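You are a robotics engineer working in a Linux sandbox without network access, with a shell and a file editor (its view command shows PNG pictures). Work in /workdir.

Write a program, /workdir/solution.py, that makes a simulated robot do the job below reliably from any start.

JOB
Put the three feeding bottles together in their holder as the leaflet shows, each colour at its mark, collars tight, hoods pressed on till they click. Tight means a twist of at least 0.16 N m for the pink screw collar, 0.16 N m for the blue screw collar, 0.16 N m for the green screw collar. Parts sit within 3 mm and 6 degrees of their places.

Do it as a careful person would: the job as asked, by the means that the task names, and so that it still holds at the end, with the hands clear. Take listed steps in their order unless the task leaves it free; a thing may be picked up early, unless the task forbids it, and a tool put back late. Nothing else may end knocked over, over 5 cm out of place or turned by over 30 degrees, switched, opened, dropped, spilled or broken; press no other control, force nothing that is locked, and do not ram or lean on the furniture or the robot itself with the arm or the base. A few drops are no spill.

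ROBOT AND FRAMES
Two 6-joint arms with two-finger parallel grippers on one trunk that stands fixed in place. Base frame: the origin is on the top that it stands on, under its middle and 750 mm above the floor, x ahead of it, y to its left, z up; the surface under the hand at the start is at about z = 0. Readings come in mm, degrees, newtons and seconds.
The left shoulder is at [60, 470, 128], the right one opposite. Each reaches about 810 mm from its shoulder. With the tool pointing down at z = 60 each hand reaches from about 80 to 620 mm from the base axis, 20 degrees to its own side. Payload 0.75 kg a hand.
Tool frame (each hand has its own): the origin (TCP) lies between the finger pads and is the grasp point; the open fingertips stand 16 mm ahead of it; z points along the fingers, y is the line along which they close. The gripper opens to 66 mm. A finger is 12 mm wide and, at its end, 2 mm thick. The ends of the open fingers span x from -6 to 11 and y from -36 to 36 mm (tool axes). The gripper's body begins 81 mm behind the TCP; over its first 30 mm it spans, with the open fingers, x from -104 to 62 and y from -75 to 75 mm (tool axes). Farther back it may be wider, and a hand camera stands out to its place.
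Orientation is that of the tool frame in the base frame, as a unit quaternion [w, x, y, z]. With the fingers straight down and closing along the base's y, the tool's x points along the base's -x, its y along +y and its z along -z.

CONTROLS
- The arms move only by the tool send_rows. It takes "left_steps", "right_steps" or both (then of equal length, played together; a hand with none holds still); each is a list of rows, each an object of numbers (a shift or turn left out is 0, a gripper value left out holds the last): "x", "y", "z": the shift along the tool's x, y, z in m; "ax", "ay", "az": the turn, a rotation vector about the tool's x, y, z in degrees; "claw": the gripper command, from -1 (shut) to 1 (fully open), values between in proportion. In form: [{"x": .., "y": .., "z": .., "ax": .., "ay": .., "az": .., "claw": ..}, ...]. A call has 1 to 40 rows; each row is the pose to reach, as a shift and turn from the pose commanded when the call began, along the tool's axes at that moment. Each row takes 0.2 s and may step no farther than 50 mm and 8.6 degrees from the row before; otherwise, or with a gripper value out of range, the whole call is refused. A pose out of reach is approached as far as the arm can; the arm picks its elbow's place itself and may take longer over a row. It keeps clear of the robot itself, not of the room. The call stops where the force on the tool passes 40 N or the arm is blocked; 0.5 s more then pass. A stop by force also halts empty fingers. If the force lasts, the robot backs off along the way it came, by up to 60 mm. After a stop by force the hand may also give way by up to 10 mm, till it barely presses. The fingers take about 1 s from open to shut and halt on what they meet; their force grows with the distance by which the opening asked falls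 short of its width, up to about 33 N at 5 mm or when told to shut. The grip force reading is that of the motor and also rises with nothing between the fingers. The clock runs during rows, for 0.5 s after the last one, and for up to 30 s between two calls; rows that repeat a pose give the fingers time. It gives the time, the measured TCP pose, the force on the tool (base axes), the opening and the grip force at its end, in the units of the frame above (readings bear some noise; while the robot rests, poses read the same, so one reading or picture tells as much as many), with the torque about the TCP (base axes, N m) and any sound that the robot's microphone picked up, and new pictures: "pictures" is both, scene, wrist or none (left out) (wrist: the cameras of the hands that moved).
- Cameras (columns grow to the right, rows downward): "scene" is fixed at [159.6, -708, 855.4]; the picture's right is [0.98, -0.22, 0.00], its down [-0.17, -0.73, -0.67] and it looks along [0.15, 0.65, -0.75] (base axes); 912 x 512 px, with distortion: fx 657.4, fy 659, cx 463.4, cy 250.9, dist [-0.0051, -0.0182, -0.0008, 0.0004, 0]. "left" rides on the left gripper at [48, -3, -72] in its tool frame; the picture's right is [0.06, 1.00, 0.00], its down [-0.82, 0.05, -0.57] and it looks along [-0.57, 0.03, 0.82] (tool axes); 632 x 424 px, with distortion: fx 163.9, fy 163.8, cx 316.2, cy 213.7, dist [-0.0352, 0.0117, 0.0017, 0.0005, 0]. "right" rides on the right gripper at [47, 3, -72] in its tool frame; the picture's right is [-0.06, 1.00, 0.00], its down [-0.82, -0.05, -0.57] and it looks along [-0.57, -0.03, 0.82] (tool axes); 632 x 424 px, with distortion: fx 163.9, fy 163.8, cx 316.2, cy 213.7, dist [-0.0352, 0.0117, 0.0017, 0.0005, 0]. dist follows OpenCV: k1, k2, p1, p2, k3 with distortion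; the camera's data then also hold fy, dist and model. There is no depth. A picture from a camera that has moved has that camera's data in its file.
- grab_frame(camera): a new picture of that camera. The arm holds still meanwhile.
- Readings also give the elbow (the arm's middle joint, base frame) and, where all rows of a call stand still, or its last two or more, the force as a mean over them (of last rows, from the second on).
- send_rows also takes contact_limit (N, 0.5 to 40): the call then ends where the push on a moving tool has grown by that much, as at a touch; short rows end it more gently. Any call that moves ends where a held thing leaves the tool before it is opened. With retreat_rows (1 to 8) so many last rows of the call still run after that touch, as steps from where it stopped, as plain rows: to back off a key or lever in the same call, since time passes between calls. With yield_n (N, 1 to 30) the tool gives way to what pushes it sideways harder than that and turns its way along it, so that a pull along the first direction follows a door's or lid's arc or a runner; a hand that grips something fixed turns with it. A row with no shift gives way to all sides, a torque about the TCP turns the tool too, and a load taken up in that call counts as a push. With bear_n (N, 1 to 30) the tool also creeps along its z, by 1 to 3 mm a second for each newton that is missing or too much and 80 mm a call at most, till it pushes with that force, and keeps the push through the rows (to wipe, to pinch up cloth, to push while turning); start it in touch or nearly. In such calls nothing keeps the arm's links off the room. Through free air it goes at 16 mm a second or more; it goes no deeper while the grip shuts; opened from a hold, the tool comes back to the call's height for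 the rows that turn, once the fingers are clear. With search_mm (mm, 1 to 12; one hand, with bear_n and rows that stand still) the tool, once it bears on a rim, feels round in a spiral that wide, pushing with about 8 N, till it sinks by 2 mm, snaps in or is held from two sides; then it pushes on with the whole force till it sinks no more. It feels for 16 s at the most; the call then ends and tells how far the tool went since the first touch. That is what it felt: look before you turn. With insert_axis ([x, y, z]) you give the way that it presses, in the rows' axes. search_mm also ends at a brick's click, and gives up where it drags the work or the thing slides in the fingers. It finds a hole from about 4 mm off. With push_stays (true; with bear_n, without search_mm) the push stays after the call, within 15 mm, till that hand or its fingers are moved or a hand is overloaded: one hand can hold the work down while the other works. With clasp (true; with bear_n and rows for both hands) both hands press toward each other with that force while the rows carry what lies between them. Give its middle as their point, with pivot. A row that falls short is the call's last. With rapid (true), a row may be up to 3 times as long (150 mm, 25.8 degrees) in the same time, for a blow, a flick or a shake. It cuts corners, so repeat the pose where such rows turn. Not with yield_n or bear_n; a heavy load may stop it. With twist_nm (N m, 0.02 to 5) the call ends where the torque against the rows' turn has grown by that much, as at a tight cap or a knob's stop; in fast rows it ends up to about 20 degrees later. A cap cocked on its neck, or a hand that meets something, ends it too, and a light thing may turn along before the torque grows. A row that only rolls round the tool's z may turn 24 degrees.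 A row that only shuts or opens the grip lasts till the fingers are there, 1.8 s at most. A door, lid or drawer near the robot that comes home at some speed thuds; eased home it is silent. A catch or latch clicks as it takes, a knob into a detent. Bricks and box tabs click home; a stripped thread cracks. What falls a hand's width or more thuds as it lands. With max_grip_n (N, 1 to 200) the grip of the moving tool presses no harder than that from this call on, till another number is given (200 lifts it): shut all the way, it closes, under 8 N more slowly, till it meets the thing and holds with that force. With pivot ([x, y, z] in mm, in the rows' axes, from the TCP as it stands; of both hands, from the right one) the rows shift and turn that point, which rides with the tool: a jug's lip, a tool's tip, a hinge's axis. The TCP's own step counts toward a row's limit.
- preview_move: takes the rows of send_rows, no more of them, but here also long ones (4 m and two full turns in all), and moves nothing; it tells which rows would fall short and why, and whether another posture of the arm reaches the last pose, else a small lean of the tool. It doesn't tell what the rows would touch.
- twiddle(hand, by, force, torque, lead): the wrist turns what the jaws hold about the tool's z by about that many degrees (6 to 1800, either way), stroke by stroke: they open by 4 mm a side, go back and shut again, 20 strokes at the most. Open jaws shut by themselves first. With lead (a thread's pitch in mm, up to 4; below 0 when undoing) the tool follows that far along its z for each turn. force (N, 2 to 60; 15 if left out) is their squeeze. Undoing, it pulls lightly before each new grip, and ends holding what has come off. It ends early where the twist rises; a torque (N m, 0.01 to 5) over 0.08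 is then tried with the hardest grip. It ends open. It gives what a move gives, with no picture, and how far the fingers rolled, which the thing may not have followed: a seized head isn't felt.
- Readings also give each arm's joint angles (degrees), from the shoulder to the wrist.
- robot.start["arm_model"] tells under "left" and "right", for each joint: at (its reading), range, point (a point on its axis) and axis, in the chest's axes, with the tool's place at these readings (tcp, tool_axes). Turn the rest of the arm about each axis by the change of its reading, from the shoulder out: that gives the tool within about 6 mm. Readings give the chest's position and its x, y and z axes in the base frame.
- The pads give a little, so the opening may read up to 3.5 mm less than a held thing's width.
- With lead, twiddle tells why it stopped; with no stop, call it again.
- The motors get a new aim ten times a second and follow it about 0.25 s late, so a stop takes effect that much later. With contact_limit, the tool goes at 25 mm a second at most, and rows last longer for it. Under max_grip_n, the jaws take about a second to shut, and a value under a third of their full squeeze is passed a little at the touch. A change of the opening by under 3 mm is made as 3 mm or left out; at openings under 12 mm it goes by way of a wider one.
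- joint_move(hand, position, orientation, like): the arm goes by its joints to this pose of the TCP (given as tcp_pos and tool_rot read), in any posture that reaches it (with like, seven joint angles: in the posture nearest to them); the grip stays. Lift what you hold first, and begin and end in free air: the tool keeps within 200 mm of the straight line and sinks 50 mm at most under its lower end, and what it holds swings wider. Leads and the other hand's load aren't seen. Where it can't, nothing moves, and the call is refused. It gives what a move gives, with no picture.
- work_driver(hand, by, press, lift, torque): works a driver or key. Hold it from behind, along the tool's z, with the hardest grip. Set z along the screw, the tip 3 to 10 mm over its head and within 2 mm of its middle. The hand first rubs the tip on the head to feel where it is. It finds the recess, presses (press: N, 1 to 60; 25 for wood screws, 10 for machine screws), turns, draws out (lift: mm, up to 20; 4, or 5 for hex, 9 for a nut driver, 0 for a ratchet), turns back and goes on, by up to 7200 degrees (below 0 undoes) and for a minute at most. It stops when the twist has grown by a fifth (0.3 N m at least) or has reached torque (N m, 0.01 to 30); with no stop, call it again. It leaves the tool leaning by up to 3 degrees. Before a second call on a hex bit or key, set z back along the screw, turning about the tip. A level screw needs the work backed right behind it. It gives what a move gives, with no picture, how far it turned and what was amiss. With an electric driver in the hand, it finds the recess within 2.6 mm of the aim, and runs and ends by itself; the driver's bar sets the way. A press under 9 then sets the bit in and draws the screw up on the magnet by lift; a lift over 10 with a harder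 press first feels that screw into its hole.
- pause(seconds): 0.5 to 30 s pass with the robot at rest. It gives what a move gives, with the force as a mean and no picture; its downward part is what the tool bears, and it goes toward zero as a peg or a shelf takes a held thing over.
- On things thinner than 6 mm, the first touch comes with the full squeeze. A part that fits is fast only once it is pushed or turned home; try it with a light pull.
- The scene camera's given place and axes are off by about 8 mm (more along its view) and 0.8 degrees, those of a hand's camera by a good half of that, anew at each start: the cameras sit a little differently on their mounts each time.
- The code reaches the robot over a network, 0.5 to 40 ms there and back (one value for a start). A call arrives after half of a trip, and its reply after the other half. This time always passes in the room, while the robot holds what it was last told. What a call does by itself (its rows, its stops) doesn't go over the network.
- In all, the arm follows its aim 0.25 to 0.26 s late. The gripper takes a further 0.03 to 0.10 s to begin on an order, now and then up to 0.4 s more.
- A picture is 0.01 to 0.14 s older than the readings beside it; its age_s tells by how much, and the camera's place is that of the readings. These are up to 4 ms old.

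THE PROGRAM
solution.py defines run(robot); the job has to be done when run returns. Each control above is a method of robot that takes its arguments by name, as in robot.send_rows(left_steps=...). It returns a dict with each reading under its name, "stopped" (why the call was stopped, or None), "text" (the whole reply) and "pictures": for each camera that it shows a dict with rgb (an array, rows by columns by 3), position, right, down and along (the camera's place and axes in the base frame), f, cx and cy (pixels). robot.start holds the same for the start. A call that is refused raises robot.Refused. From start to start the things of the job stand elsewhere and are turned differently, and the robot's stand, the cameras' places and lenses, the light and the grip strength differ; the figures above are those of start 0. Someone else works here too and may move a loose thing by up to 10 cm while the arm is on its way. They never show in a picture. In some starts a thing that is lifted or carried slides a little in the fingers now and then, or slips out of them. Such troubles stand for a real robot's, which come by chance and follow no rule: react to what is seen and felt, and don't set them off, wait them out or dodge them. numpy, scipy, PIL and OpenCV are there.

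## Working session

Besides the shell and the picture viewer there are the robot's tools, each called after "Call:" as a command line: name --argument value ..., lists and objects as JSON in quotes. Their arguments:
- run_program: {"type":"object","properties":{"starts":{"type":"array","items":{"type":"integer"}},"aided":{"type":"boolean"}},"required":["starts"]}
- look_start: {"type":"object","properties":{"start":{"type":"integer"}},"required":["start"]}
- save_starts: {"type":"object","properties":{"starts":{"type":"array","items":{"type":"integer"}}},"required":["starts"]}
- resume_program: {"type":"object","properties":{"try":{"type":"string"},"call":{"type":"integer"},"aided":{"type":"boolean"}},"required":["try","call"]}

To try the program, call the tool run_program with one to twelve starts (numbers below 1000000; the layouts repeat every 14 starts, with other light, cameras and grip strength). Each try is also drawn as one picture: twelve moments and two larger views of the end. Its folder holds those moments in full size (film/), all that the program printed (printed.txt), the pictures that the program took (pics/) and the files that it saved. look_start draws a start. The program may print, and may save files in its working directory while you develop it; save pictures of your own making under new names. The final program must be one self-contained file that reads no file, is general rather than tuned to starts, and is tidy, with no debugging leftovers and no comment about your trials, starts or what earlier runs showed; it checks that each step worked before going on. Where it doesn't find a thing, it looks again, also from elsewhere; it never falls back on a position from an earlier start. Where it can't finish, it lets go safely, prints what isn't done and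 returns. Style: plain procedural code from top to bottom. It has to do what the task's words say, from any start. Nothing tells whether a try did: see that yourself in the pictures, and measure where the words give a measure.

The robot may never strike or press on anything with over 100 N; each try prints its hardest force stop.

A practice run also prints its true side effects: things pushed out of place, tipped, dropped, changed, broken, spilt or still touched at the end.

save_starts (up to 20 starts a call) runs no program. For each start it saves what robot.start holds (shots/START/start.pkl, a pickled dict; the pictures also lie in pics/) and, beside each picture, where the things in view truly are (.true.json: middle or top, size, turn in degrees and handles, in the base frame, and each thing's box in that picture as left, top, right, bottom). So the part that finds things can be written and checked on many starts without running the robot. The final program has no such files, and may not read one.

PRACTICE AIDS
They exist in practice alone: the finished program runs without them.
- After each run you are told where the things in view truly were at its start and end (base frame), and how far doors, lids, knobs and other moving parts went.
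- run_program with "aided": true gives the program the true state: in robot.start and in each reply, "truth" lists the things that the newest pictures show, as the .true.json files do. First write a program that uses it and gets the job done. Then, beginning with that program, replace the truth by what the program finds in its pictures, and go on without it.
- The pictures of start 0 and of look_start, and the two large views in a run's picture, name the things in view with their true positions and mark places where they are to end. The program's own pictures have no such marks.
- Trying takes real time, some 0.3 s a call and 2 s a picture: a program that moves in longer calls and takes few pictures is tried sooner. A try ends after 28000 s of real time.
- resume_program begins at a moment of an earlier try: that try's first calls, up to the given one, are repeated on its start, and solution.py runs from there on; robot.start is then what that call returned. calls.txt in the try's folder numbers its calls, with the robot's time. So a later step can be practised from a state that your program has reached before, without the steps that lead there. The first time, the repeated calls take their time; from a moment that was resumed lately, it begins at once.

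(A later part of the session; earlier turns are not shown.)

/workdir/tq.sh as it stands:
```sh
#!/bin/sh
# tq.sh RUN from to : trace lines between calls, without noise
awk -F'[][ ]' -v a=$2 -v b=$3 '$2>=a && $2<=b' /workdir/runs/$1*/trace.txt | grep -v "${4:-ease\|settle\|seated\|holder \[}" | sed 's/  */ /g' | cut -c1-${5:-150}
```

```bash
cd /workdir && grep -h "left \[\|right \[" runs/035_start41[35]/trace.txt | cut -c1-140; ./tq.sh 035_start410 40 150 "settle\|holder \[\|seated\|ease" 150 | head -30
```

```text
[39 84s] left [-0.2  0.2 -0.2 -0.   0.9 -0.7] [-1.  -3.1  1.3 -0.7 -0.3 -0.1]
[39 84s] right [ 0.2  0.   0.2  0.7 -0.7 -0.4] [-2.7 -1.6  3.4 -0.5 -0.6 -0.1]
[39 86s] left [ 1.  -0.   0.4 -3.1  0.7  2.5] [-8.5 -0.1  0.6  0.1  0.1  0.2]
[39 86s] right [ 1.1 -0.   0.1 -0.7 -0.8 -4.1] [-1.8 -0.8 -1.6 -0.   0.5  0.1]
[42 125s] look [ 0.5 -0.5 0.4 0.5 -0.3 -0. ] blue bottle [357. 377. 63.6] t0.5 s0.82/1.00 ERR [-13. 7. -0.4] t0/0
[46 131s] grip 38.8 18.8
[48 133s] held [-0.6 0. 3.3 0.2 0.1 0. ] s0.83/0.84 ERR [-12.4 6.7 -0.3] t1/0 w38.8
[48 133s] SET blue
[50 138s] bear None [204.9 175.4 259. ] [-2.1, 3.8, -4.4] Mz 0.02 q6 -66 ['heard: thud']
[50 138s] DROP blue bottle [204.9 175.4 259. ]
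[50 138s] TROUBLE practice drop of the blue bottle
[56 145s] TROUBLE the blue bottle does not sit in its place
[59 151s] SEARCH [('bottle', 'blue')] [222.7 172.7 11. ]
[65 164s] found blue bottle [239.2 216.7 77.8] t1.0 s0.63/1.00 0.72 TRUE [249, 211, 89] t0 y-136
[65 164s] TAKE left pink bottle [355.6 452. 62.4] t1.0 s0.79/1.00 a0 h0.2 tries2 TRUE [370, 445, 64] t0 y-90
[67 168s] look [ 0.5 -0.4 1.2 0.3 -0.6 0. ] pink bottle [356. 451.5 63.6] t0.4 s0.80/1.00 ERR [-14. 6.5 -0.4] t0/0
[73 177s] grip 38.8 17.8
[75 179s] held [ 0.1 0.3 0.1 -0.3 -0.4 0. ] s0.79/0.84 ERR [-13.7 6.4 -0.8] t0/1 w38.8
[75 179s] SET pink
[79 185s] held [ 0.1 0.1 0.3 -0.1 0. -0. ] s0.81/0.85 ERR [ 21.9 -49.4 -4. ] t1/1 w38.8
[88 198s] TAKE left green bottle [384. 553.6 61.8] t0.6 s0.73/1.00 a0 h0.4 tries2 TRUE [400, 547, 64] t0 y11
[90 205s] look [ 1. -0.1 1.8 -0.2 -0. 0. ] green bottle [385. 553.6 63.5] t0.7 s0.80/1.00 ERR [-15. 6.6 -0.5] t1/0
[94 212s] grip 38.8 18.4
[96 214s] held [-0.8 0.3 -0. -0.3 -0.2 0. ] s0.78/0.84 ERR [-14.1 6.8 -1.2] t0/1 w38.8
[96 214s] SET green
[101 222s] held [-0. 0.2 -0. -0.3 0. -0. ] s0.74/0.84 ERR [-66.4 -19.8 2.3] t0/0 w38.8
[113 238s] TAKE left blue bottle [239.2 216.7 77.8] t1.0 s0.63/1.00 a0 h0.3 tries2 TRUE [315, 273, 26] t90 y172
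[115 240s] found blue bottle [302.7 278.3 27. ] t85.8 s0.72/1.00 0.81 TRUE [315, 273, 26] t90 y172
[115 240s] TROUBLE the blue bottle is not where it was
[118 243s] TAKE left blue bottle [302.7 278.3 27. ] t85.8 s0.72/1.00 a96 h0.6 tries0 TRUE [315, 273, 26] t90 y172
[121 248s] look [ 1. 1.4 2.2 1.8 -0.2 1.1] blue bottle [303.6 279.7 29.2] t87.7 s0.57/1.00 ERR [-11.4 6.7 3.2] t88/90
[129 259s] grip 49.6 18.5
[131 261s] held [-0.8 0.5 1. -0. -0.2 -0. ] s0.50/0.90 ERR [-11.3 5.5 1.9] t88/90 w49.6
[131 261s] ASIDE left
```

```bash
cd /workdir && ls && wc -l src/*.py
```

```text
__pycache__
build.sh
cache
calib1.py
calib2.py
data.py
dev.py
dev0.py
e1.py
ed.py
exp1.py
exp2.py
exp3.py
exp4.py
exp5.py
fin.py
fing.py
fitfing.py
fitprof.py
kin.py
kin0.py
lag.py
lg.py
o1.txt
o2.txt
off.py
pics
poses004.pkl
rec.py
rect.py
rs.py
runs
sag.py
sheet.py
shots
sol_028.py
solution.py
src
src_018
src_020
src_024
src_026
src_027
src_029
st.py
start0
steps.txt
t1.py
t10.py
t11.py
t12.py
t13.py
t14.py
t15.py
t16.py
t17.py
t18.py
t19.py
t2.py
t20.py
t21.py
t22.py
t23.py
t24.py
t25.py
t26.py
t27.py
t3.py
t4.py
t5.py
t6.py
t7.py
t8.py
t9.py
tplan.py
tq.sh
tr.sh
truthtab.py
view
vis0.py
  283 src/a_motion.py
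  384 src/b_vision.py
  262 src/c_find.py
  141 src/d_survey.py
  297 src/e_plan.py
  227 src/f_handle.py
  313 src/g_job.py
 1907 total
```

```bash
cd /workdir && cat src/c_find.py
```

```text
# ---------------------------------------------------------------- finding things

MAT = 8.0
RESTING_TILTS = {'bottle': (0, 90), 'tube': (0, 75, 180), 'teat': (0, 20, 110), 'collar': (0, 90, 180), 'hood': (0, 90, 180)}
SORTS = [(kind, colour) for kind in ('bottle', 'collar', 'hood') for colour in COLOURS] + [('tube', None), ('teat', None)]


def tilt_of(thing):
    return angle_between(thing['rot'][:, 2], UP)


def on_table(spot):
    """Whether a spot lies in the part of the table that the hands can work on."""
    return 70 < spot[0] < 530 and abs(spot[1]) < 680


def lowest_of(part):
    radii, heights = np.array(PROFILES[part['kind']], float).T
    rise = part['rot'][2, 2]
    return part['place'][2] + (heights * rise - radii * np.sqrt(max(1 - rise * rise, 0))).min()


def unsupported(part, others):
    """How far a part would be sunk into the table, or afloat over it and all other things, if it lay so."""
    low = lowest_of(part)
    if scene['mats'] is None:
        return max(-low, low - MAT, 0)
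    inside, props = into_mat(middle_of(part)), [thing for thing in others if thing['kind'] in SOLIDS] + fixtures()
    return max(MAT * (inside > 20) - low, min(low - MAT * (inside > -20), gaps(part_points(part), props).min()), 0)


def blobs(view, tint):
    """Patches of one colour: the ray through each one's middle, its box and its pixels."""
    found, matches = [], (matching(view['image'], tint) > 0.6) & (view['mask'] == 0)
    value = cv2.max(cv2.max(view['image'][..., 0], view['image'][..., 1]), view['image'][..., 2])
    for brightness in (0.15, 0.62):
        patches = cv2.morphologyEx((matches & (value > brightness)).astype(np.uint8), cv2.MORPH_OPEN, np.ones((2, 2)))
        count, labels, boxes, middles = cv2.connectedComponentsWithStats(patches)
        for k in range(1, count):
            if boxes[k, 4] > 40 and not any(length(middles[k] - blob['middle']) < 2 for blob in found):
                found.append({'middle': middles[k], 'ray': rays_through(view, middles[k])[0], 'box': boxes[k, :4], 'labels': labels, 'label': k})
    return found


def explained(view, blob, tint, known):
    """Whether a patch belongs to one of the known things."""
    spots, shade = [], tint.split()[-1]
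    for thing in known:
        if thing['kind'] == 'holder' and shade in POCKETS:
            spots += [thing['place'] + thing['rot'] @ (POCKETS[shade] + [0, side, MARK_HEIGHT]) for side in (0, BAR_OFFSET)]
        elif thing['kind'] in RESTING_TILTS and tint_of(thing).endswith(shade):
            spots += [thing['place'] + thing['rot'][:, 2] * HEIGHTS[thing['kind']] * share for share in (0.2, 0.5, 0.8)]
    return any(length(np.cross(spot - view['camera'][0], blob['ray'])) < 22 for spot in spots)


def pixel_grid(view, low, high):
    """A grid over a box of the picture, without the pixels that the hand hides."""
    grid = np.stack(np.meshgrid(*np.linspace(low, high, 26).T), -1).reshape(-1, 2)
    return grid[sample(view['mask'], grid) == 0]


def covers(part, view, rays):
    return crosses(PROFILES[part['kind']], ((view['camera'][0] - part['place']) @ part['rot'])[None], rays @ part['rot'], 0.0, 1e4)


def in_hollow(part, view, rays):
    """Which rays enter a part from below, where it is in shadow."""
    eye = (view['camera'][0] - part['place']) @ part['rot']
    return crosses([(0, 0), (RADII[part['kind']], 0)], eye[None], rays @ part['rot'], 0.0, 1e4) & (eye[2] < 0)


def filling(part, views, others=()):
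    """How well the part's colour fills its silhouette, and no more than that (0 to 1)."""
    shared, either = 0.0, 1.0
    for view in views:
        eye = view['camera'][0]
        outline = project(view, part['place'] + round_outline(part, (eye - part['place']) @ part['rot'])[0] @ part['rot'].T)
        grid = pixel_grid(view, outline.min(0), outline.max(0))
        if len(grid):
            rays = rays_through(view, grid)
            colours = sample(view['image'], grid)
            free = ~hidden(eye + rays * length(middle_of(part) - eye), eye, others) & (burnt_out(colours, part) < 0.5)
            match = matching(colours, tint_of(part)) * np.maximum(ramp(colours.max(1), 0.3, 0.45), in_hollow(part, view, rays))
            covered = covers(part, view, rays)
            shared, either = shared + (match * covered)[free].sum(), either + np.maximum(match, covered)[free].sum()
    return shared / either


def guess_poses(view, blob, sorts, upright=False):
    """The parts, resting on the table or on top of a bottle, whose silhouettes cover a patch best."""
    eye, corner, size = view['camera'][0], blob['box'][:2], blob['box'][2:]
    grid = pixel_grid(view, corner - 0.3 * size.max(), corner + size + 0.3 * size.max())
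    ground = at_height(view, blob['ray'], 30)
    if not on_table(ground) or length(ground - eye) > 480:
        return []
    rays, inside = rays_through(view, grid), blob['labels'][tuple(np.round(grid).astype(int).T[::-1])] == blob['label']
    if inside.sum() < 20 or not 18 < np.ptp(rays[inside], axis=0).max() * length(ground - eye) < 190:
        return []
    perches = [top_of(colour) for colour, stack in scene['stacks'].items()
               if stack and length((at_height(view, blob['ray'], top_of(colour)) - pocket_of(colour))[:2]) < 45]
    guesses = []
    for (kind, colour), perch in itertools.product(sorts, [None] + perches):
        for tilt in RESTING_TILTS[kind][:1 if upright else None]:
            trials = []
            for heading in range(0, 360, 24 if tilt % 180 else 360):
                part = {'kind': kind, 'colour': colour, 'place': np.zeros(3), 'rot': turn([0, 0, heading]) @ turn([0, tilt, 0])}
                level = perch or middle_of(part)[2] - lowest_of(part) + MAT - 2
                part['place'] = at_height(view, blob['ray'], level) - middle_of(part)
                for _ in range(3):
                    covered = covers(part, view, rays)
                    overlap = (covered & inside).sum() / (covered | inside).sum()
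                    if overlap < 0.25:
                        break
                    part['place'] = part['place'] + at_height(view, rays[inside].mean(0), level) - at_height(view, rays[covered].mean(0), level)
                trials.append(dict(part, overlap=overlap))
            guesses += sorted(trials, key=lambda part: -part['overlap'])[:2]
    best = max(part['overlap'] for part in guesses)
    return [part for part in guesses if part['overlap'] > max(0.5, best - 0.1 - 0.15 * (tilt_of(part) < 1))]


def best_views(thing, views, count=6):
    """The nearest views that show a thing's middle."""
    def shows(view):
        pixel = project(view, middle_of(thing)[None])
        return (middle_of(thing) - view['camera'][0]) @ view['camera'][1][:, 2] > 0 and sample(view['mask'], pixel)[0] == 0
    return sorted(filter(shows, views), key=lambda view: length(view['camera'][0] - middle_of(thing)))[:count]


def find_parts(views, sorts, known, upright=False):
    """All loose parts of these sorts that the views show, besides the known things; the surest first."""
    found = []
    for view in views:
        for tint in sorted({tint_of({'kind': kind, 'colour': colour}) for kind, colour in sorts}):
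            alike = [(kind, colour) for kind, colour in sorts if tint_of({'kind': kind, 'colour': colour}) == tint]
            for blob in blobs(view, tint):
                settled = [part for part in found if part['score'] > 0.72 and (tilt_of(part) < 8 or not part['colour'] and tilt_of(part) < 150)]
                if explained(view, blob, tint, known + settled):
                    continue
                for guess in guess_poses(view, blob, alike, upright):
                    prior = doubt(12, 8, 2) if upright else doubt(12, 4, 10)
                    part = fit(guess, [view], prior, 8, known)
                    showing = best_views(part, views)
                    if part['support'] > 0.4 and len(showing) > 1:
                        part = fit(part, showing, prior, 8, known, guess)
                    if part['support'] > 0.4 and part['seen'] > 0.5:
                        unlikely = 0.012 * max(unsupported(part, known) - 4, 0) * (not upright)
                        found.append(dict(part, score=(part['support'] + filling(part, showing, known)) / 2 - unlikely))
    distinct = []
    for part in sorted(found, key=lambda part: -part['score'] - 0.05 * (tilt_of(part) < 8)):
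        if all(length((middle_of(part) - middle_of(other))[:2]) > 24 for other in distinct):
            distinct.append(part)
    return distinct


def find_holder(view, known=()):
    """The holder, from pairs of its colour marks; None if the view doesn't show it."""
    marks = [(POCKETS[colour], at_height(view, blob['ray'], MARK_HEIGHT)) for colour in COLOURS for blob in blobs(view, colour)]
    best = None
    for pocket, spot in marks:
        for next_pocket, next_spot in marks:
            gap, run = next_pocket[0] - pocket[0], next_spot - spot
            for side in (0, BAR_OFFSET) if gap > 0 and abs(length(run) / gap - 1) < 0.18 else ():
                rot = turn([0, 0, np.degrees(np.arctan2(run[1], run[0]))])
                place = (spot + next_spot) / 2 - rot @ ((pocket + next_pocket) / 2 + [0, side, MARK_HEIGHT])
                holder = fit({'kind': 'holder', 'colour': None, 'place': place, 'rot': rot}, [view], doubt(15, 12, 4, 8), 8, known)
                if holder['seen'] > 0.4 and holder['support'] > (best['support'] if best else 0.45):
                    best = holder
    return best


# ---------------------------------------------------------------- calibration

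def sight(view, landmarks, reach):
    """Measure each landmark that the view shows, and keep its pose as the camera saw it."""
    view['sightings'] = {}
    for k, thing in enumerate(landmarks):
        if best_views(thing, [view]) and length(view['camera'][0] - thing['place']) < 460:
            found = fit(thing, [view], doubt(12, 8, 2, 4), reach, [other for other in landmarks if other is not thing])
            if found['support'] > 0.5 and found['seen'] > 0.4:
                floor = np.diag([0.3, 0.3, 0.3, 0.08, 0.08, 0.08]) ** 2
                information = found['information'] @ np.linalg.inv(np.eye(6) + floor @ found['information'])
                view['sightings'][k] = compose(invert(view['camera']), (found['place'], found['rot'])), information


def sight_fingers(hand, views):
    """Measure the fingers, as the hand's camera sees them against the views' brightest backgrounds."""
    own, mount = [view for view in views if view['hand'] == hand], arms[hand]['mount']
    grey = np.sort([view['image'][..., 1] for view in own], axis=0)[len(own) * 3 // 4]
    still = dict(own[0], image=cv2.merge([grey] * 3), mask=0 * own[0]['mask'], camera=mount)
    found = fit({'kind': 'fingers', 'colour': None, 'place': np.zeros(3), 'rot': np.eye(3)}, [still], doubt(4, 4, 0.5, 1), 8)
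    if found['support'] > 0.6:
        arms[hand]['fingers'] = compose(invert(mount), (found['place'], found['rot'])), found['information']


def calibrate(views, landmarks):
    """Adjust the joints' zeros, the cameras' mounts and the landmarks until all sightings agree."""
    spreads = np.tile([1.0] * 3 + [2.5] * 3 + [3.0] * 3 + [0.4] * 3, 2)
    size = 24 + 6 * len(landmarks)
    for tolerance in (3000, 300, 30, 10, 6, 6):
        errors = np.concatenate([np.r_[arms[hand]['offsets'], arms[hand]['mount_error']] for hand in HANDS])
        matrix, gradient = np.diag(np.r_[spreads ** -2.0, np.full(size - 24, 1e-4)]), np.zeros(size)
        gradient[:24] = -errors / spreads ** 2
        terms = []
        for k, thing in enumerate(landmarks):
            jacobian, level = np.zeros((6, size)), 0.0 if thing['kind'] == 'holder' else MAT
            jacobian[:, 24 + 6 * k:30 + 6 * k] = np.eye(6)
            miss = np.r_[0, 0, thing['place'][2] - level, turn_vector(swing(UP, thing['rot'][:, 2]))]
            terms.append((jacobian, miss, doubt(1e4, 0.2, 0.05, 1e4) if thing['kind'] == 'holder' else doubt(1e4, 0.7, 0.3, 1)))
        for first, arm in zip((6, 18), (arms[hand] for hand in HANDS)):
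            if arm['fingers']:
                jacobian, (place, rot) = np.zeros((6, size)), compose(arm['mount'], arm['fingers'][0])
                jacobian[:, first:first + 6] = np.eye(6)
                jacobian[:3, first + 3:first + 6] = np.radians(np.cross(np.eye(3), place - arm['mount'][0])).T
                terms.append((jacobian, np.r_[place, turn_vector(rot)], arm['fingers'][1]))
        for view in views:
            first = 12 * HANDS.index(view['hand'])
            points, axes = chain(view['hand'], view['joints'] + arms[view['hand']]['offsets'])[2:]
            tool_axes = view['tool'][1].T
            for k, (relative, information) in view['sightings'].items():
                place, rot = compose(view['camera'], relative)
                seen = dict(landmarks[k], place=place, rot=rot)
                jacobian = np.zeros((6, size))
                jacobian[:, first:first + 12] = np.r_[
                    np.c_[np.radians(np.cross(axes, middle_of(seen) - points)), axes], np.c_[tool_axes, np.zeros((3, 3))],
                    np.c_[np.radians(np.cross(tool_axes, middle_of(seen) - view['camera'][0])), tool_axes]].T
                jacobian[:, 24 + 6 * k:30 + 6 * k] = -np.eye(6)
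                terms.append((jacobian, difference(landmarks[k], seen), information))
        for jacobian, miss, information in terms:
            weighted = jacobian.T @ information / (1 + miss @ information @ miss / tolerance)
            matrix += weighted @ jacobian
            gradient -= weighted @ miss
        step = np.linalg.solve(matrix, gradient)
        for hand, error in zip(HANDS, (errors + step[:24]).reshape(2, 12)):
            place, rot = arms[hand]['read_mount']
            arms[hand].update(offsets=error[:6], mount_error=error[6:], mount=(place + error[6:9], turn(error[9:]) @ rot))
        landmarks[:] = [shifted(thing, change) for thing, change in zip(landmarks, step[24:].reshape(-1, 6))]
        for view in views:
            aim_view(view)


def add_landmarks(view, views, landmarks):
    """Take a survey view into the calibration."""
    views.append(view)
    sight(view, landmarks, 16)
    calibrate(views, landmarks)
    if not any(thing['kind'] == 'holder' for thing in landmarks):
        landmarks += filter(None, [find_holder(view)])
    landmarks += [part for part in find_parts([view], SORTS, landmarks, upright=True) if part['score'] > 0.65
                  and all(tint_of(part) != tint_of(other) or length(part['place'] - other['place']) > 40 for other in landmarks)]
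    sight(view, landmarks, 8)
    calibrate(views, landmarks)


def refine_calibration(views, landmarks):
    for _ in range(2):
        for hand in {view['hand'] for view in views}:
            sight_fingers(hand, views)
        for view in views:
            sight(view, landmarks, 8)
        calibrate(views, landmarks)
```

```bash
cd /workdir && cp -r src src_035 && cat src/d_survey.py src/f_handle.py
```

```text
# ---------------------------------------------------------------- the survey

# Where a hand looks, on its own side: the spot's y, then heading, lean and height of each look.
STATIONS = [(130, [(0, 0, 225), (-70, 0, 215), (-140, 0, 235), (-50, 22, 205), (20, -15, 205), (80, 0, 225), (130, 18, 215)]),
            (310, [(90, 0, 230), (-20, 0, 230)]),
            (470, [(-70, 0, 235), (10, 0, 235), (100, 0, 235), (160, 0, 235)])]
POST_TOP, POST_HOLE = 46.0, 4.3
CELL, MAP_CORNER = 4.0, np.array([0.0, -720.0])
SURE = 0.6


def side_of(hand):
    return np.sign(arms[hand]['shoulder'][1])


def looking_at(hand, spot, heading, lean, height):
    """The tool pose at that height from which the camera has a spot in full view."""
    rot = turn([0, 0, heading]) @ turn([0, -lean, 0]) @ DOWN
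    way, eye = rot @ [-0.3, 0, 1], rot @ arms[hand]['mount'][0]
    return spot - way * (spot[2] - height - eye[2]) / way[2] - eye, rot


def parking(hand):
    return np.array([270.0, 270 * side_of(hand), 240]), downward(-30 * side_of(hand))


def survey_station(hand, x, station, views, landmarks):
    y, looks = station
    for heading, lean, height in looks:
        pose = looking_at(hand, np.array([x, y * side_of(hand), 10.0]), heading * side_of(hand), lean, height)
        if joints_for(hand, *pose) is not None:
            swing_to(hand, *pose, opening=FULL_OPENING)
            add_landmarks(look(hand), views, landmarks)


def note_holes(view):
    """Note the dark holes ringed with white that a view shows: the posts for the vent tubes."""
    value = view['image'][..., 1]
    dark = (value < 0.5 * cv2.dilate(value, np.ones((13, 13), np.uint8))) & (view['mask'] == 0)
    boxes, middles = cv2.connectedComponentsWithStats(dark.astype(np.uint8))[2:]
    ring = np.array([turn([0, 0, angle])[0] for angle in range(0, 360, 24)])
    for box, middle in zip(boxes[1:], middles[1:]):
        spot = at_height(view, rays_through(view, middle)[0], POST_TOP)
        if 6 <= box[4] < 400 and on_table(spot) and length(spot - view['camera'][0]) < 330:
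            size = box[2:4] / np.ptp(project(view, spot + ring * POST_HOLE), axis=0)
            if np.abs(size - 1).max() < 0.4 and matching(sample(view['image'], project(view, spot + ring * 8)), 'white').min() > 0.5:
                same = [hole for hole in scene['holes'] if length(hole[0] - spot) < 6]
                same[0].append(spot) if same else scene['holes'].append([spot])


def map_mats(views):
    """Map the white mats on which the parts lie, and note the area that the job's things take up."""
    grid = np.stack(np.meshgrid(*(np.arange(n) * CELL + low for n, low in zip((150, 360), MAP_CORNER)), [MAT], indexing='ij'), -1)[:, :, 0]
    white, seen = np.zeros(grid.shape[:2]), np.ones(grid.shape[:2])
    for view in views:
        offsets, pixels = grid - view['camera'][0], project(view, grid)
        shown = (sample(view['mask'], pixels) == 0) & (offsets @ view['camera'][1][:, 2] > 50) & (np.linalg.norm(offsets, axis=2) < 430)
        colours = sample(view['image'], pixels)
        white, seen = white + shown * matching(colours, 'white') * ramp(colours.min(2), 0.45, 0.6), seen + shown
    spots = np.array([middle_of(part)[:2] for part in scene['loose']])
    low, high = scene['area'] = spots.min(0) - 60, spots.max(0) + 60
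    off_holder = np.any(np.abs((grid - scene['holder']['place']) @ scene['holder']['rot'])[..., :2] > np.array(PLATE[:2]) + 10, axis=2)
    patches = (white > 0.45 * seen) & off_holder & np.all((grid[..., :2] > low) & (grid[..., :2] < high), axis=2)
    patches = cv2.morphologyEx(patches.astype(np.uint8), cv2.MORPH_OPEN, np.ones((3, 3)))
    scene['mats'] = np.zeros(patches.shape, np.uint8)
    for outline in cv2.findContours(patches, cv2.RETR_EXTERNAL, cv2.CHAIN_APPROX_SIMPLE)[0]:
        if cv2.contourArea(outline) * CELL ** 2 > 100 ** 2:
            cv2.fillConvexPoly(scene['mats'], cv2.convexHull(outline), 1)
    inside, outside = (cv2.distanceTransform(mask, cv2.DIST_L2, 5) for mask in (scene['mats'], 1 - scene['mats']))
    scene['mats'] = np.clip(inside - outside, -99, 99) * CELL


def into_mat(points):
    """How far points lie inside a mat's edge; below 0 outside."""
    cells = np.clip(np.round((points[..., :2] - MAP_CORNER) / CELL).astype(int), 0, np.array(scene['mats'].shape) - 1)
    return scene['mats'][cells[..., 0], cells[..., 1]]


def fitted_parts():
    return [part for stack in scene['stacks'].values() for part in stack]


def all_things():
    return [scene['holder']] + fitted_parts() + scene['loose']


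def without(things, thing):
    return [other for other in things if other is not thing]


def sort_of(part):
    return part['kind'], part['colour']


def lacking(sort):
    """How many parts of a sort are unaccounted for."""
    present = fitted_parts() + scene['loose'] + [arm['held'] for arm in arms.values() if arm['held']]
    return (1 if sort[1] else len(COLOURS)) - sum(sort_of(part) == sort for part in present)


def missing_sorts():
    return [sort for sort in SORTS if lacking(sort)]


def take_stock(views, least=SURE):
    """Add those of the lacking parts that the views show. Away from the job's area they have to be plainer."""
    known = [thing for thing in all_things() if thing]
    for part in find_parts(views, missing_sorts(), known):
        astray = scene['area'] and length(part['place'][:2] - np.clip(part['place'][:2], *scene['area'])) > 0
        apart = all(length(middle_of(part) - middle_of(other)) > 20 for other in known)
        if part['score'] > max(least, (SURE + 0.1) * bool(astray)) and apart and lacking(sort_of(part)):
            scene['loose'].append(dict(part, moves=0))


def survey():
    """Look over the table with both hands, calibrate the arms on what they see, and take stock."""
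    views, landmarks = [], []
    scene.update(holder=None, loose=[])
    for x in (280, 370, 190):
        for hand, other, stations in (('left', 'right', STATIONS), ('right', 'left', STATIONS[:1])):
            swing_to(other, *parking(other))
            for station in stations:
                survey_station(hand, x, station, views, landmarks)
        refine_calibration(views, landmarks)
        scene['holder'] = next((thing for thing in landmarks if thing['kind'] == 'holder'), None)
        if scene['holder']:
            break
    else:
        scene['patience'] -= PATIENCE // 2
        raise Trouble('the holder is not to be seen')
    take_stock(views)
    landmarks = [scene['holder']] + [part for part in scene['loose'] if tilt_of(part) < 5 and abs(part['place'][2] - MAT) < 3]
    refine_calibration(views, landmarks)
    scene['holder'] = landmarks[0]
    for part in scene['loose']:
        part.update(fit(part, best_views(part, views), doubt(3, 3, 4), 4, without(all_things(), part)))
    for view in views:
        note_holes(view)
    map_mats(views)


# ---------------------------------------------------------------- keeping track of things

# The outlines of these parts hardly show a tilt of so many degrees.
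VAGUE_TILTS = {'collar': 4.0, 'hood': 10.0}


def carried(view):
    held = arms[view['hand']]['held']
    return [moved_by(view['tool'], held)] if held else []


def as_resting(part):
    """A loose part as it must be standing if it is all but on end on the table, and how sure that is."""
    middle, height, upturned = middle_of(part), HEIGHTS[part['kind']], tilt_of(part) > 90
    level = MAT if middle[2] - height / 2 > MAT / 2 else 0.0
    if abs(tilt_of(part) - 180 * upturned) < max(5, VAGUE_TILTS.get(part['kind'], 0)) and abs(middle[2] - height / 2 - level) < 4:
        return dict(part, place=np.r_[middle[:2], level + height * upturned], rot=turn([0, 180 * upturned, 0])), doubt(4, 0.8, 0.7)
    return part, doubt(4, 2.5, 4)


def check_loose(view, focus=None):
    """Check the loose parts near the hand against a picture. Those that aren't there any more are struck off."""
    note_holes(view)
    gone = False
    for part in list(scene['loose']):
        if part is focus or length(middle_of(part) - view['camera'][0]) < 240:
            others = without(all_things(), part) + carried(view)
            expected, prior = as_resting(part)
            found = fit(expected, [view], prior, 8, others)
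            there = found['support'] > 0.4 and found['support'] + filling(found, [view], others) > 1.0 and unsupported(found, others) < 14
            if there and (part is focus or length(difference(part, found)[:3]) > 4):
                part.update(found)
            elif not there and (part is focus or found['seen'] > 0.7):
                scene.update(loose=without(scene['loose'], part), missed_at=part['place'])
                gone = True
    if gone:
        take_stock([view], SURE + 0.08)
    if focus and not any(part is focus for part in scene['loose']):
        raise Trouble('the %s is not where it was' % name_of(focus))


def check_holder(view):
    """Measure the holder anew, if enough of it is in view; what stands in it goes along."""
    old, others = scene['holder'], fitted_parts() + scene['loose'] + carried(view)
    holder = fit(old, [view], doubt(4, 1, 0.3, 2), 8, others)
    if holder['seen'] < 0.12:
        return
    if holder['support'] < 0.45:
        holder = find_holder(view, carried(view))
    if not holder:
        raise Trouble('the holder is not where it was')
    scene['holder'] = dict(holder, place=holder['place'] * [1, 1, 0], rot=swing(holder['rot'][:, 2], UP) @ holder['rot'])
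    for colour, stack in scene['stacks'].items():
        for part in stack:
            part['place'] = pocket_of(colour) + part['place'][2] * UP


def check_held(view):
    """Measure how the held part, which the fingers may have squashed, lies in the hand. Tells whether it was made out."""
    arm = arms[view['hand']]
    squash = np.array([1, min(1, (view['opening'] + 1.2) / arm['held']['width']), 1])
    expected = dict(moved_by(view['tool'], arm['held']), squash=squash)
    for reach in (8, 16):
        found = fit(expected, [view], doubt([4, 1], 4, [2, 8], 2, view['tool'][1]), reach)
        if found['support'] > 0.55:
            break
    if found['support'] < 0.4:
        arm['held']['tries'] = 0
        return False
    if length(difference(expected, found)[3:]) < VAGUE_TILTS.get(found['kind'], 0):
        found = fit(expected, [view], doubt([4, 1], 4, 0.3, 2, view['tool'][1]), reach)
    arm['held'] = dict(moved_by(invert(view['tool']), found), squash=1.0)
    return True


def note_loss(hand):
    """Strike off a part that has left the hand. If that was over its place, it may have fallen into it, which is to be checked."""
    held = arms[hand]['held']
    arms[hand]['held'], scene['missed_at'] = None, tool_pose(hand)[0]
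    for colour, stack in scene['stacks'].items():
        if len(stack) == KINDS.index(held['kind']) and held['colour'] in (None, colour):
            if length((scene['missed_at'] - pocket_of(colour))[:2]) < 41:
                stack.append(seated(held['kind'], colour))


def make_way_for(hand):
    other = HANDS[1 - HANDS.index(hand)]
    if length(tool_pose(other)[0] - parking(other)[0]) > 30:
        travel(other, *parking(other))


def search(put_off):
    """Look round the place where a part was last missed, then all over the table, till only the sorts that are put off still lack."""
    x, y = np.clip(scene['missed_at'][:2], *scene['area'])
    spots = [(x, y), (x, y + 110), (x, y - 110)] + sorted(itertools.product((190, 380), range(-300, 600, 170)), key=lambda s: abs(s[1] - y))
    for spot in spots:
        hand, views = 'left' if spot[1] > 0 else 'right', []
        make_way_for(hand)
        for heading in (90, -30, -150):
            poses = [looking_at(hand, np.r_[spot, 10], heading * side_of(hand), lean, 225) for lean in (0, 20, -20)]
            for pose in [pose for pose in poses if joints_for(hand, *raised(pose, 15)) is not None][:1]:
                travel(hand, *pose, FULL_OPENING)
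                views.append(look(hand))
                check_loose(views[-1])
        take_stock(views, SURE - 0.07 * bool(scene['not_found']))
        if not set(missing_sorts()) - set(put_off):
            scene['not_found'] = missing_sorts()
            return
    scene.update(not_found=missing_sorts(), patience=scene['patience'] - PATIENCE // 2)
    raise Trouble('not to be found: ' + ', '.join(name_of({'kind': kind, 'colour': colour}) for kind, colour in missing_sorts()))


# ---------------------------------------------------------------- picking up and putting down

def name_of(part):
    return ' '.join(filter(None, (part['colour'], part['kind'])))


def aligned(rot, held, target):
    """The tool pose, turned as little as may be from the given rotation, at which the held part lies on the target."""
    rot = swing(rot @ held['rot'][:, 2], target['rot'][:, 2]) @ rot
    return target['place'] - rot @ held['place'], rot


def close_in(hand, pose, way, distance, near=9.0):
    """Come gently to a pose along a direction, lining up at that distance and again when near."""
    for back in (distance, near):
        stage = pose[0] + way * back, pose[1]
        if back < distance and not ease_to(hand, *stage):
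            return False
        settle(hand, *stage, within=1.5 if back == distance else 0.8)
    return ease_to(hand, *pose)


def take(grasp, part):
    """Pick a loose part up."""
    hand, held = grasp['hand'], grasp['held']
    make_way_for(hand)
    scene['mishaps'].append(grasp['pose'])
    travel(hand, *backed_off(grasp['pose']), grasp['opening'])
    check_loose(look(hand), part)
    pose = aligned(grasp['pose'][1], held, as_resting(part)[0] if tilt_of(part) < 3 else part)
    if length(pose[0] - grasp['pose'][0]) > 8 or hardship(hand, pose, grasp['opening'], obstacles(part), HOVER) > grasp['hardship'] + 5:
        raise Trouble('things have moved round the %s' % name_of(part))
    if not close_in(hand, pose, -pose[1][:, 2], HOVER - 10):
        raise Trouble('the way to the %s is blocked' % name_of(part))
    settle(hand, *pose, within=1.8, tries=2)
    if not any(0.65 * held['width'] < grip(hand, 0, held['squeeze']) < held['width'] + 3 for _ in range(2)):
        grip(hand, grasp['opening'])
        raise Trouble('the fingers have missed the %s' % name_of(part))
    scene.update(loose=without(scene['loose'], part), mishaps=scene['mishaps'][:-1])
    arms[hand]['held'] = dict(held, taken_at=pose)
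    move(hand, *raised(pose, HOVER), 12)
    check_held(look(hand))


def hover_beside(hand, pose, spot):
    """Bring the held part over a pose. On the way, look at a spot below from so far aside that the camera sees it past the part."""
    sights = part_points(arms[hand]['held']) - arms[hand]['mount'][0]
    eye, past = pose[0] + pose[1] @ arms[hand]['mount'][0], pose[1] @ [(sights[:, 0] / sights[:, 2]).max() + 0.18, 0, 1]
    aside = spot - eye - past * (spot[2] - eye[2]) / min(past[2], -0.2)
    aside[2] = 0
    aside *= min(1, 90 / length(aside))
    choices = sorted(itertools.product((1, 0.75, 0.5, 0.25), range(0, 121, 20)), key=lambda choice: choice[1] - 240 * choice[0])
    ways = ([(pose[0] + k * aside + lift * UP, pose[1]) for k in np.linspace(share, 0, 7)] for share, lift in choices)
    way = next((way for way in ways if room_along(hand, way) > 12), [within_reach(hand, pose)])
    travel(hand, *way[0])
    view = look(hand)
    move(hand, *way[-1])
    return view


def let_go(hand):
    """Open the fingers and draw them back. Gives the part as it was left."""
    pose, held = tool_pose(hand), arms[hand]['held']
    arms[hand]['held'] = None
    grip(hand, min(held['width'] + FINGER_ROOM, FULL_OPENING))
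    move(hand, *backed_off(pose), 14)
    return moved_by(pose, held)


def tip_upright(hand):
    """Tip the held part over the edge on which it rests till it all but stands, letting it turn between the pads."""
    (place, rot), held = tool_pose(hand), arms[hand]['held']
    part, pad = moved_by((place, rot), held), (PAD - held['place']) @ held['rot']
    stages = [tipped(part, tilt) for tilt in np.linspace(tilt_of(part), 20, 10)]
    grip(hand, 0, 4)
    follow(hand, [(stage['place'] + stage['rot'] @ pad - rot @ PAD - 2 * UP, rot) for stage in stages])
    arms[hand]['held'] = moved_by(invert(tool_pose(hand)), tipped(part))


def put_aside(hand):
    """Put the held part down on a free spot from where the left hand can take it."""
    make_way_for(hand)
    for _, tilt in layings(arms[hand]['held']):
        target = plan_resting_place(hand, tilt)
        if target:
            break
    else:
        raise Trouble('there is no free spot for the %s' % name_of(arms[hand]['held']))
    release = plan_release(hand, target, HOVER)
    scene['mishaps'].append(release['pose'])
    view = hover_beside(hand, raised(release['pose'], HOVER - 10), middle_of(target))
    check_held(view)
    check_loose(view)
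    if gaps(part_points(target), obstacles()).min() < 5:
        raise Trouble('the spot for the %s is taken' % name_of(target))
    pose = aligned(release['pose'][1], arms[hand]['held'], target)
    if not close_in(hand, raised(pose, -1), UP, 35) and tool_pose(hand)[0][2] > pose[0][2] + 22:
        raise Trouble('the spot for the %s is blocked' % name_of(target))
    scene['mishaps'].pop()
    if tilt == ON_EDGE:
        tip_upright(hand)
    part = dict(let_go(hand), moves=target['moves'])
    scene['loose'].append(part)
    check_loose(look(hand), part)


def put_back(hand):
    """Put the held part down where it was taken from."""
    pose = arms[hand]['held']['taken_at']
    make_way_for(hand)
    travel(hand, *raised(pose, HOVER))
    close_in(hand, pose, UP, HOVER - 10)
    let_go(hand)
```

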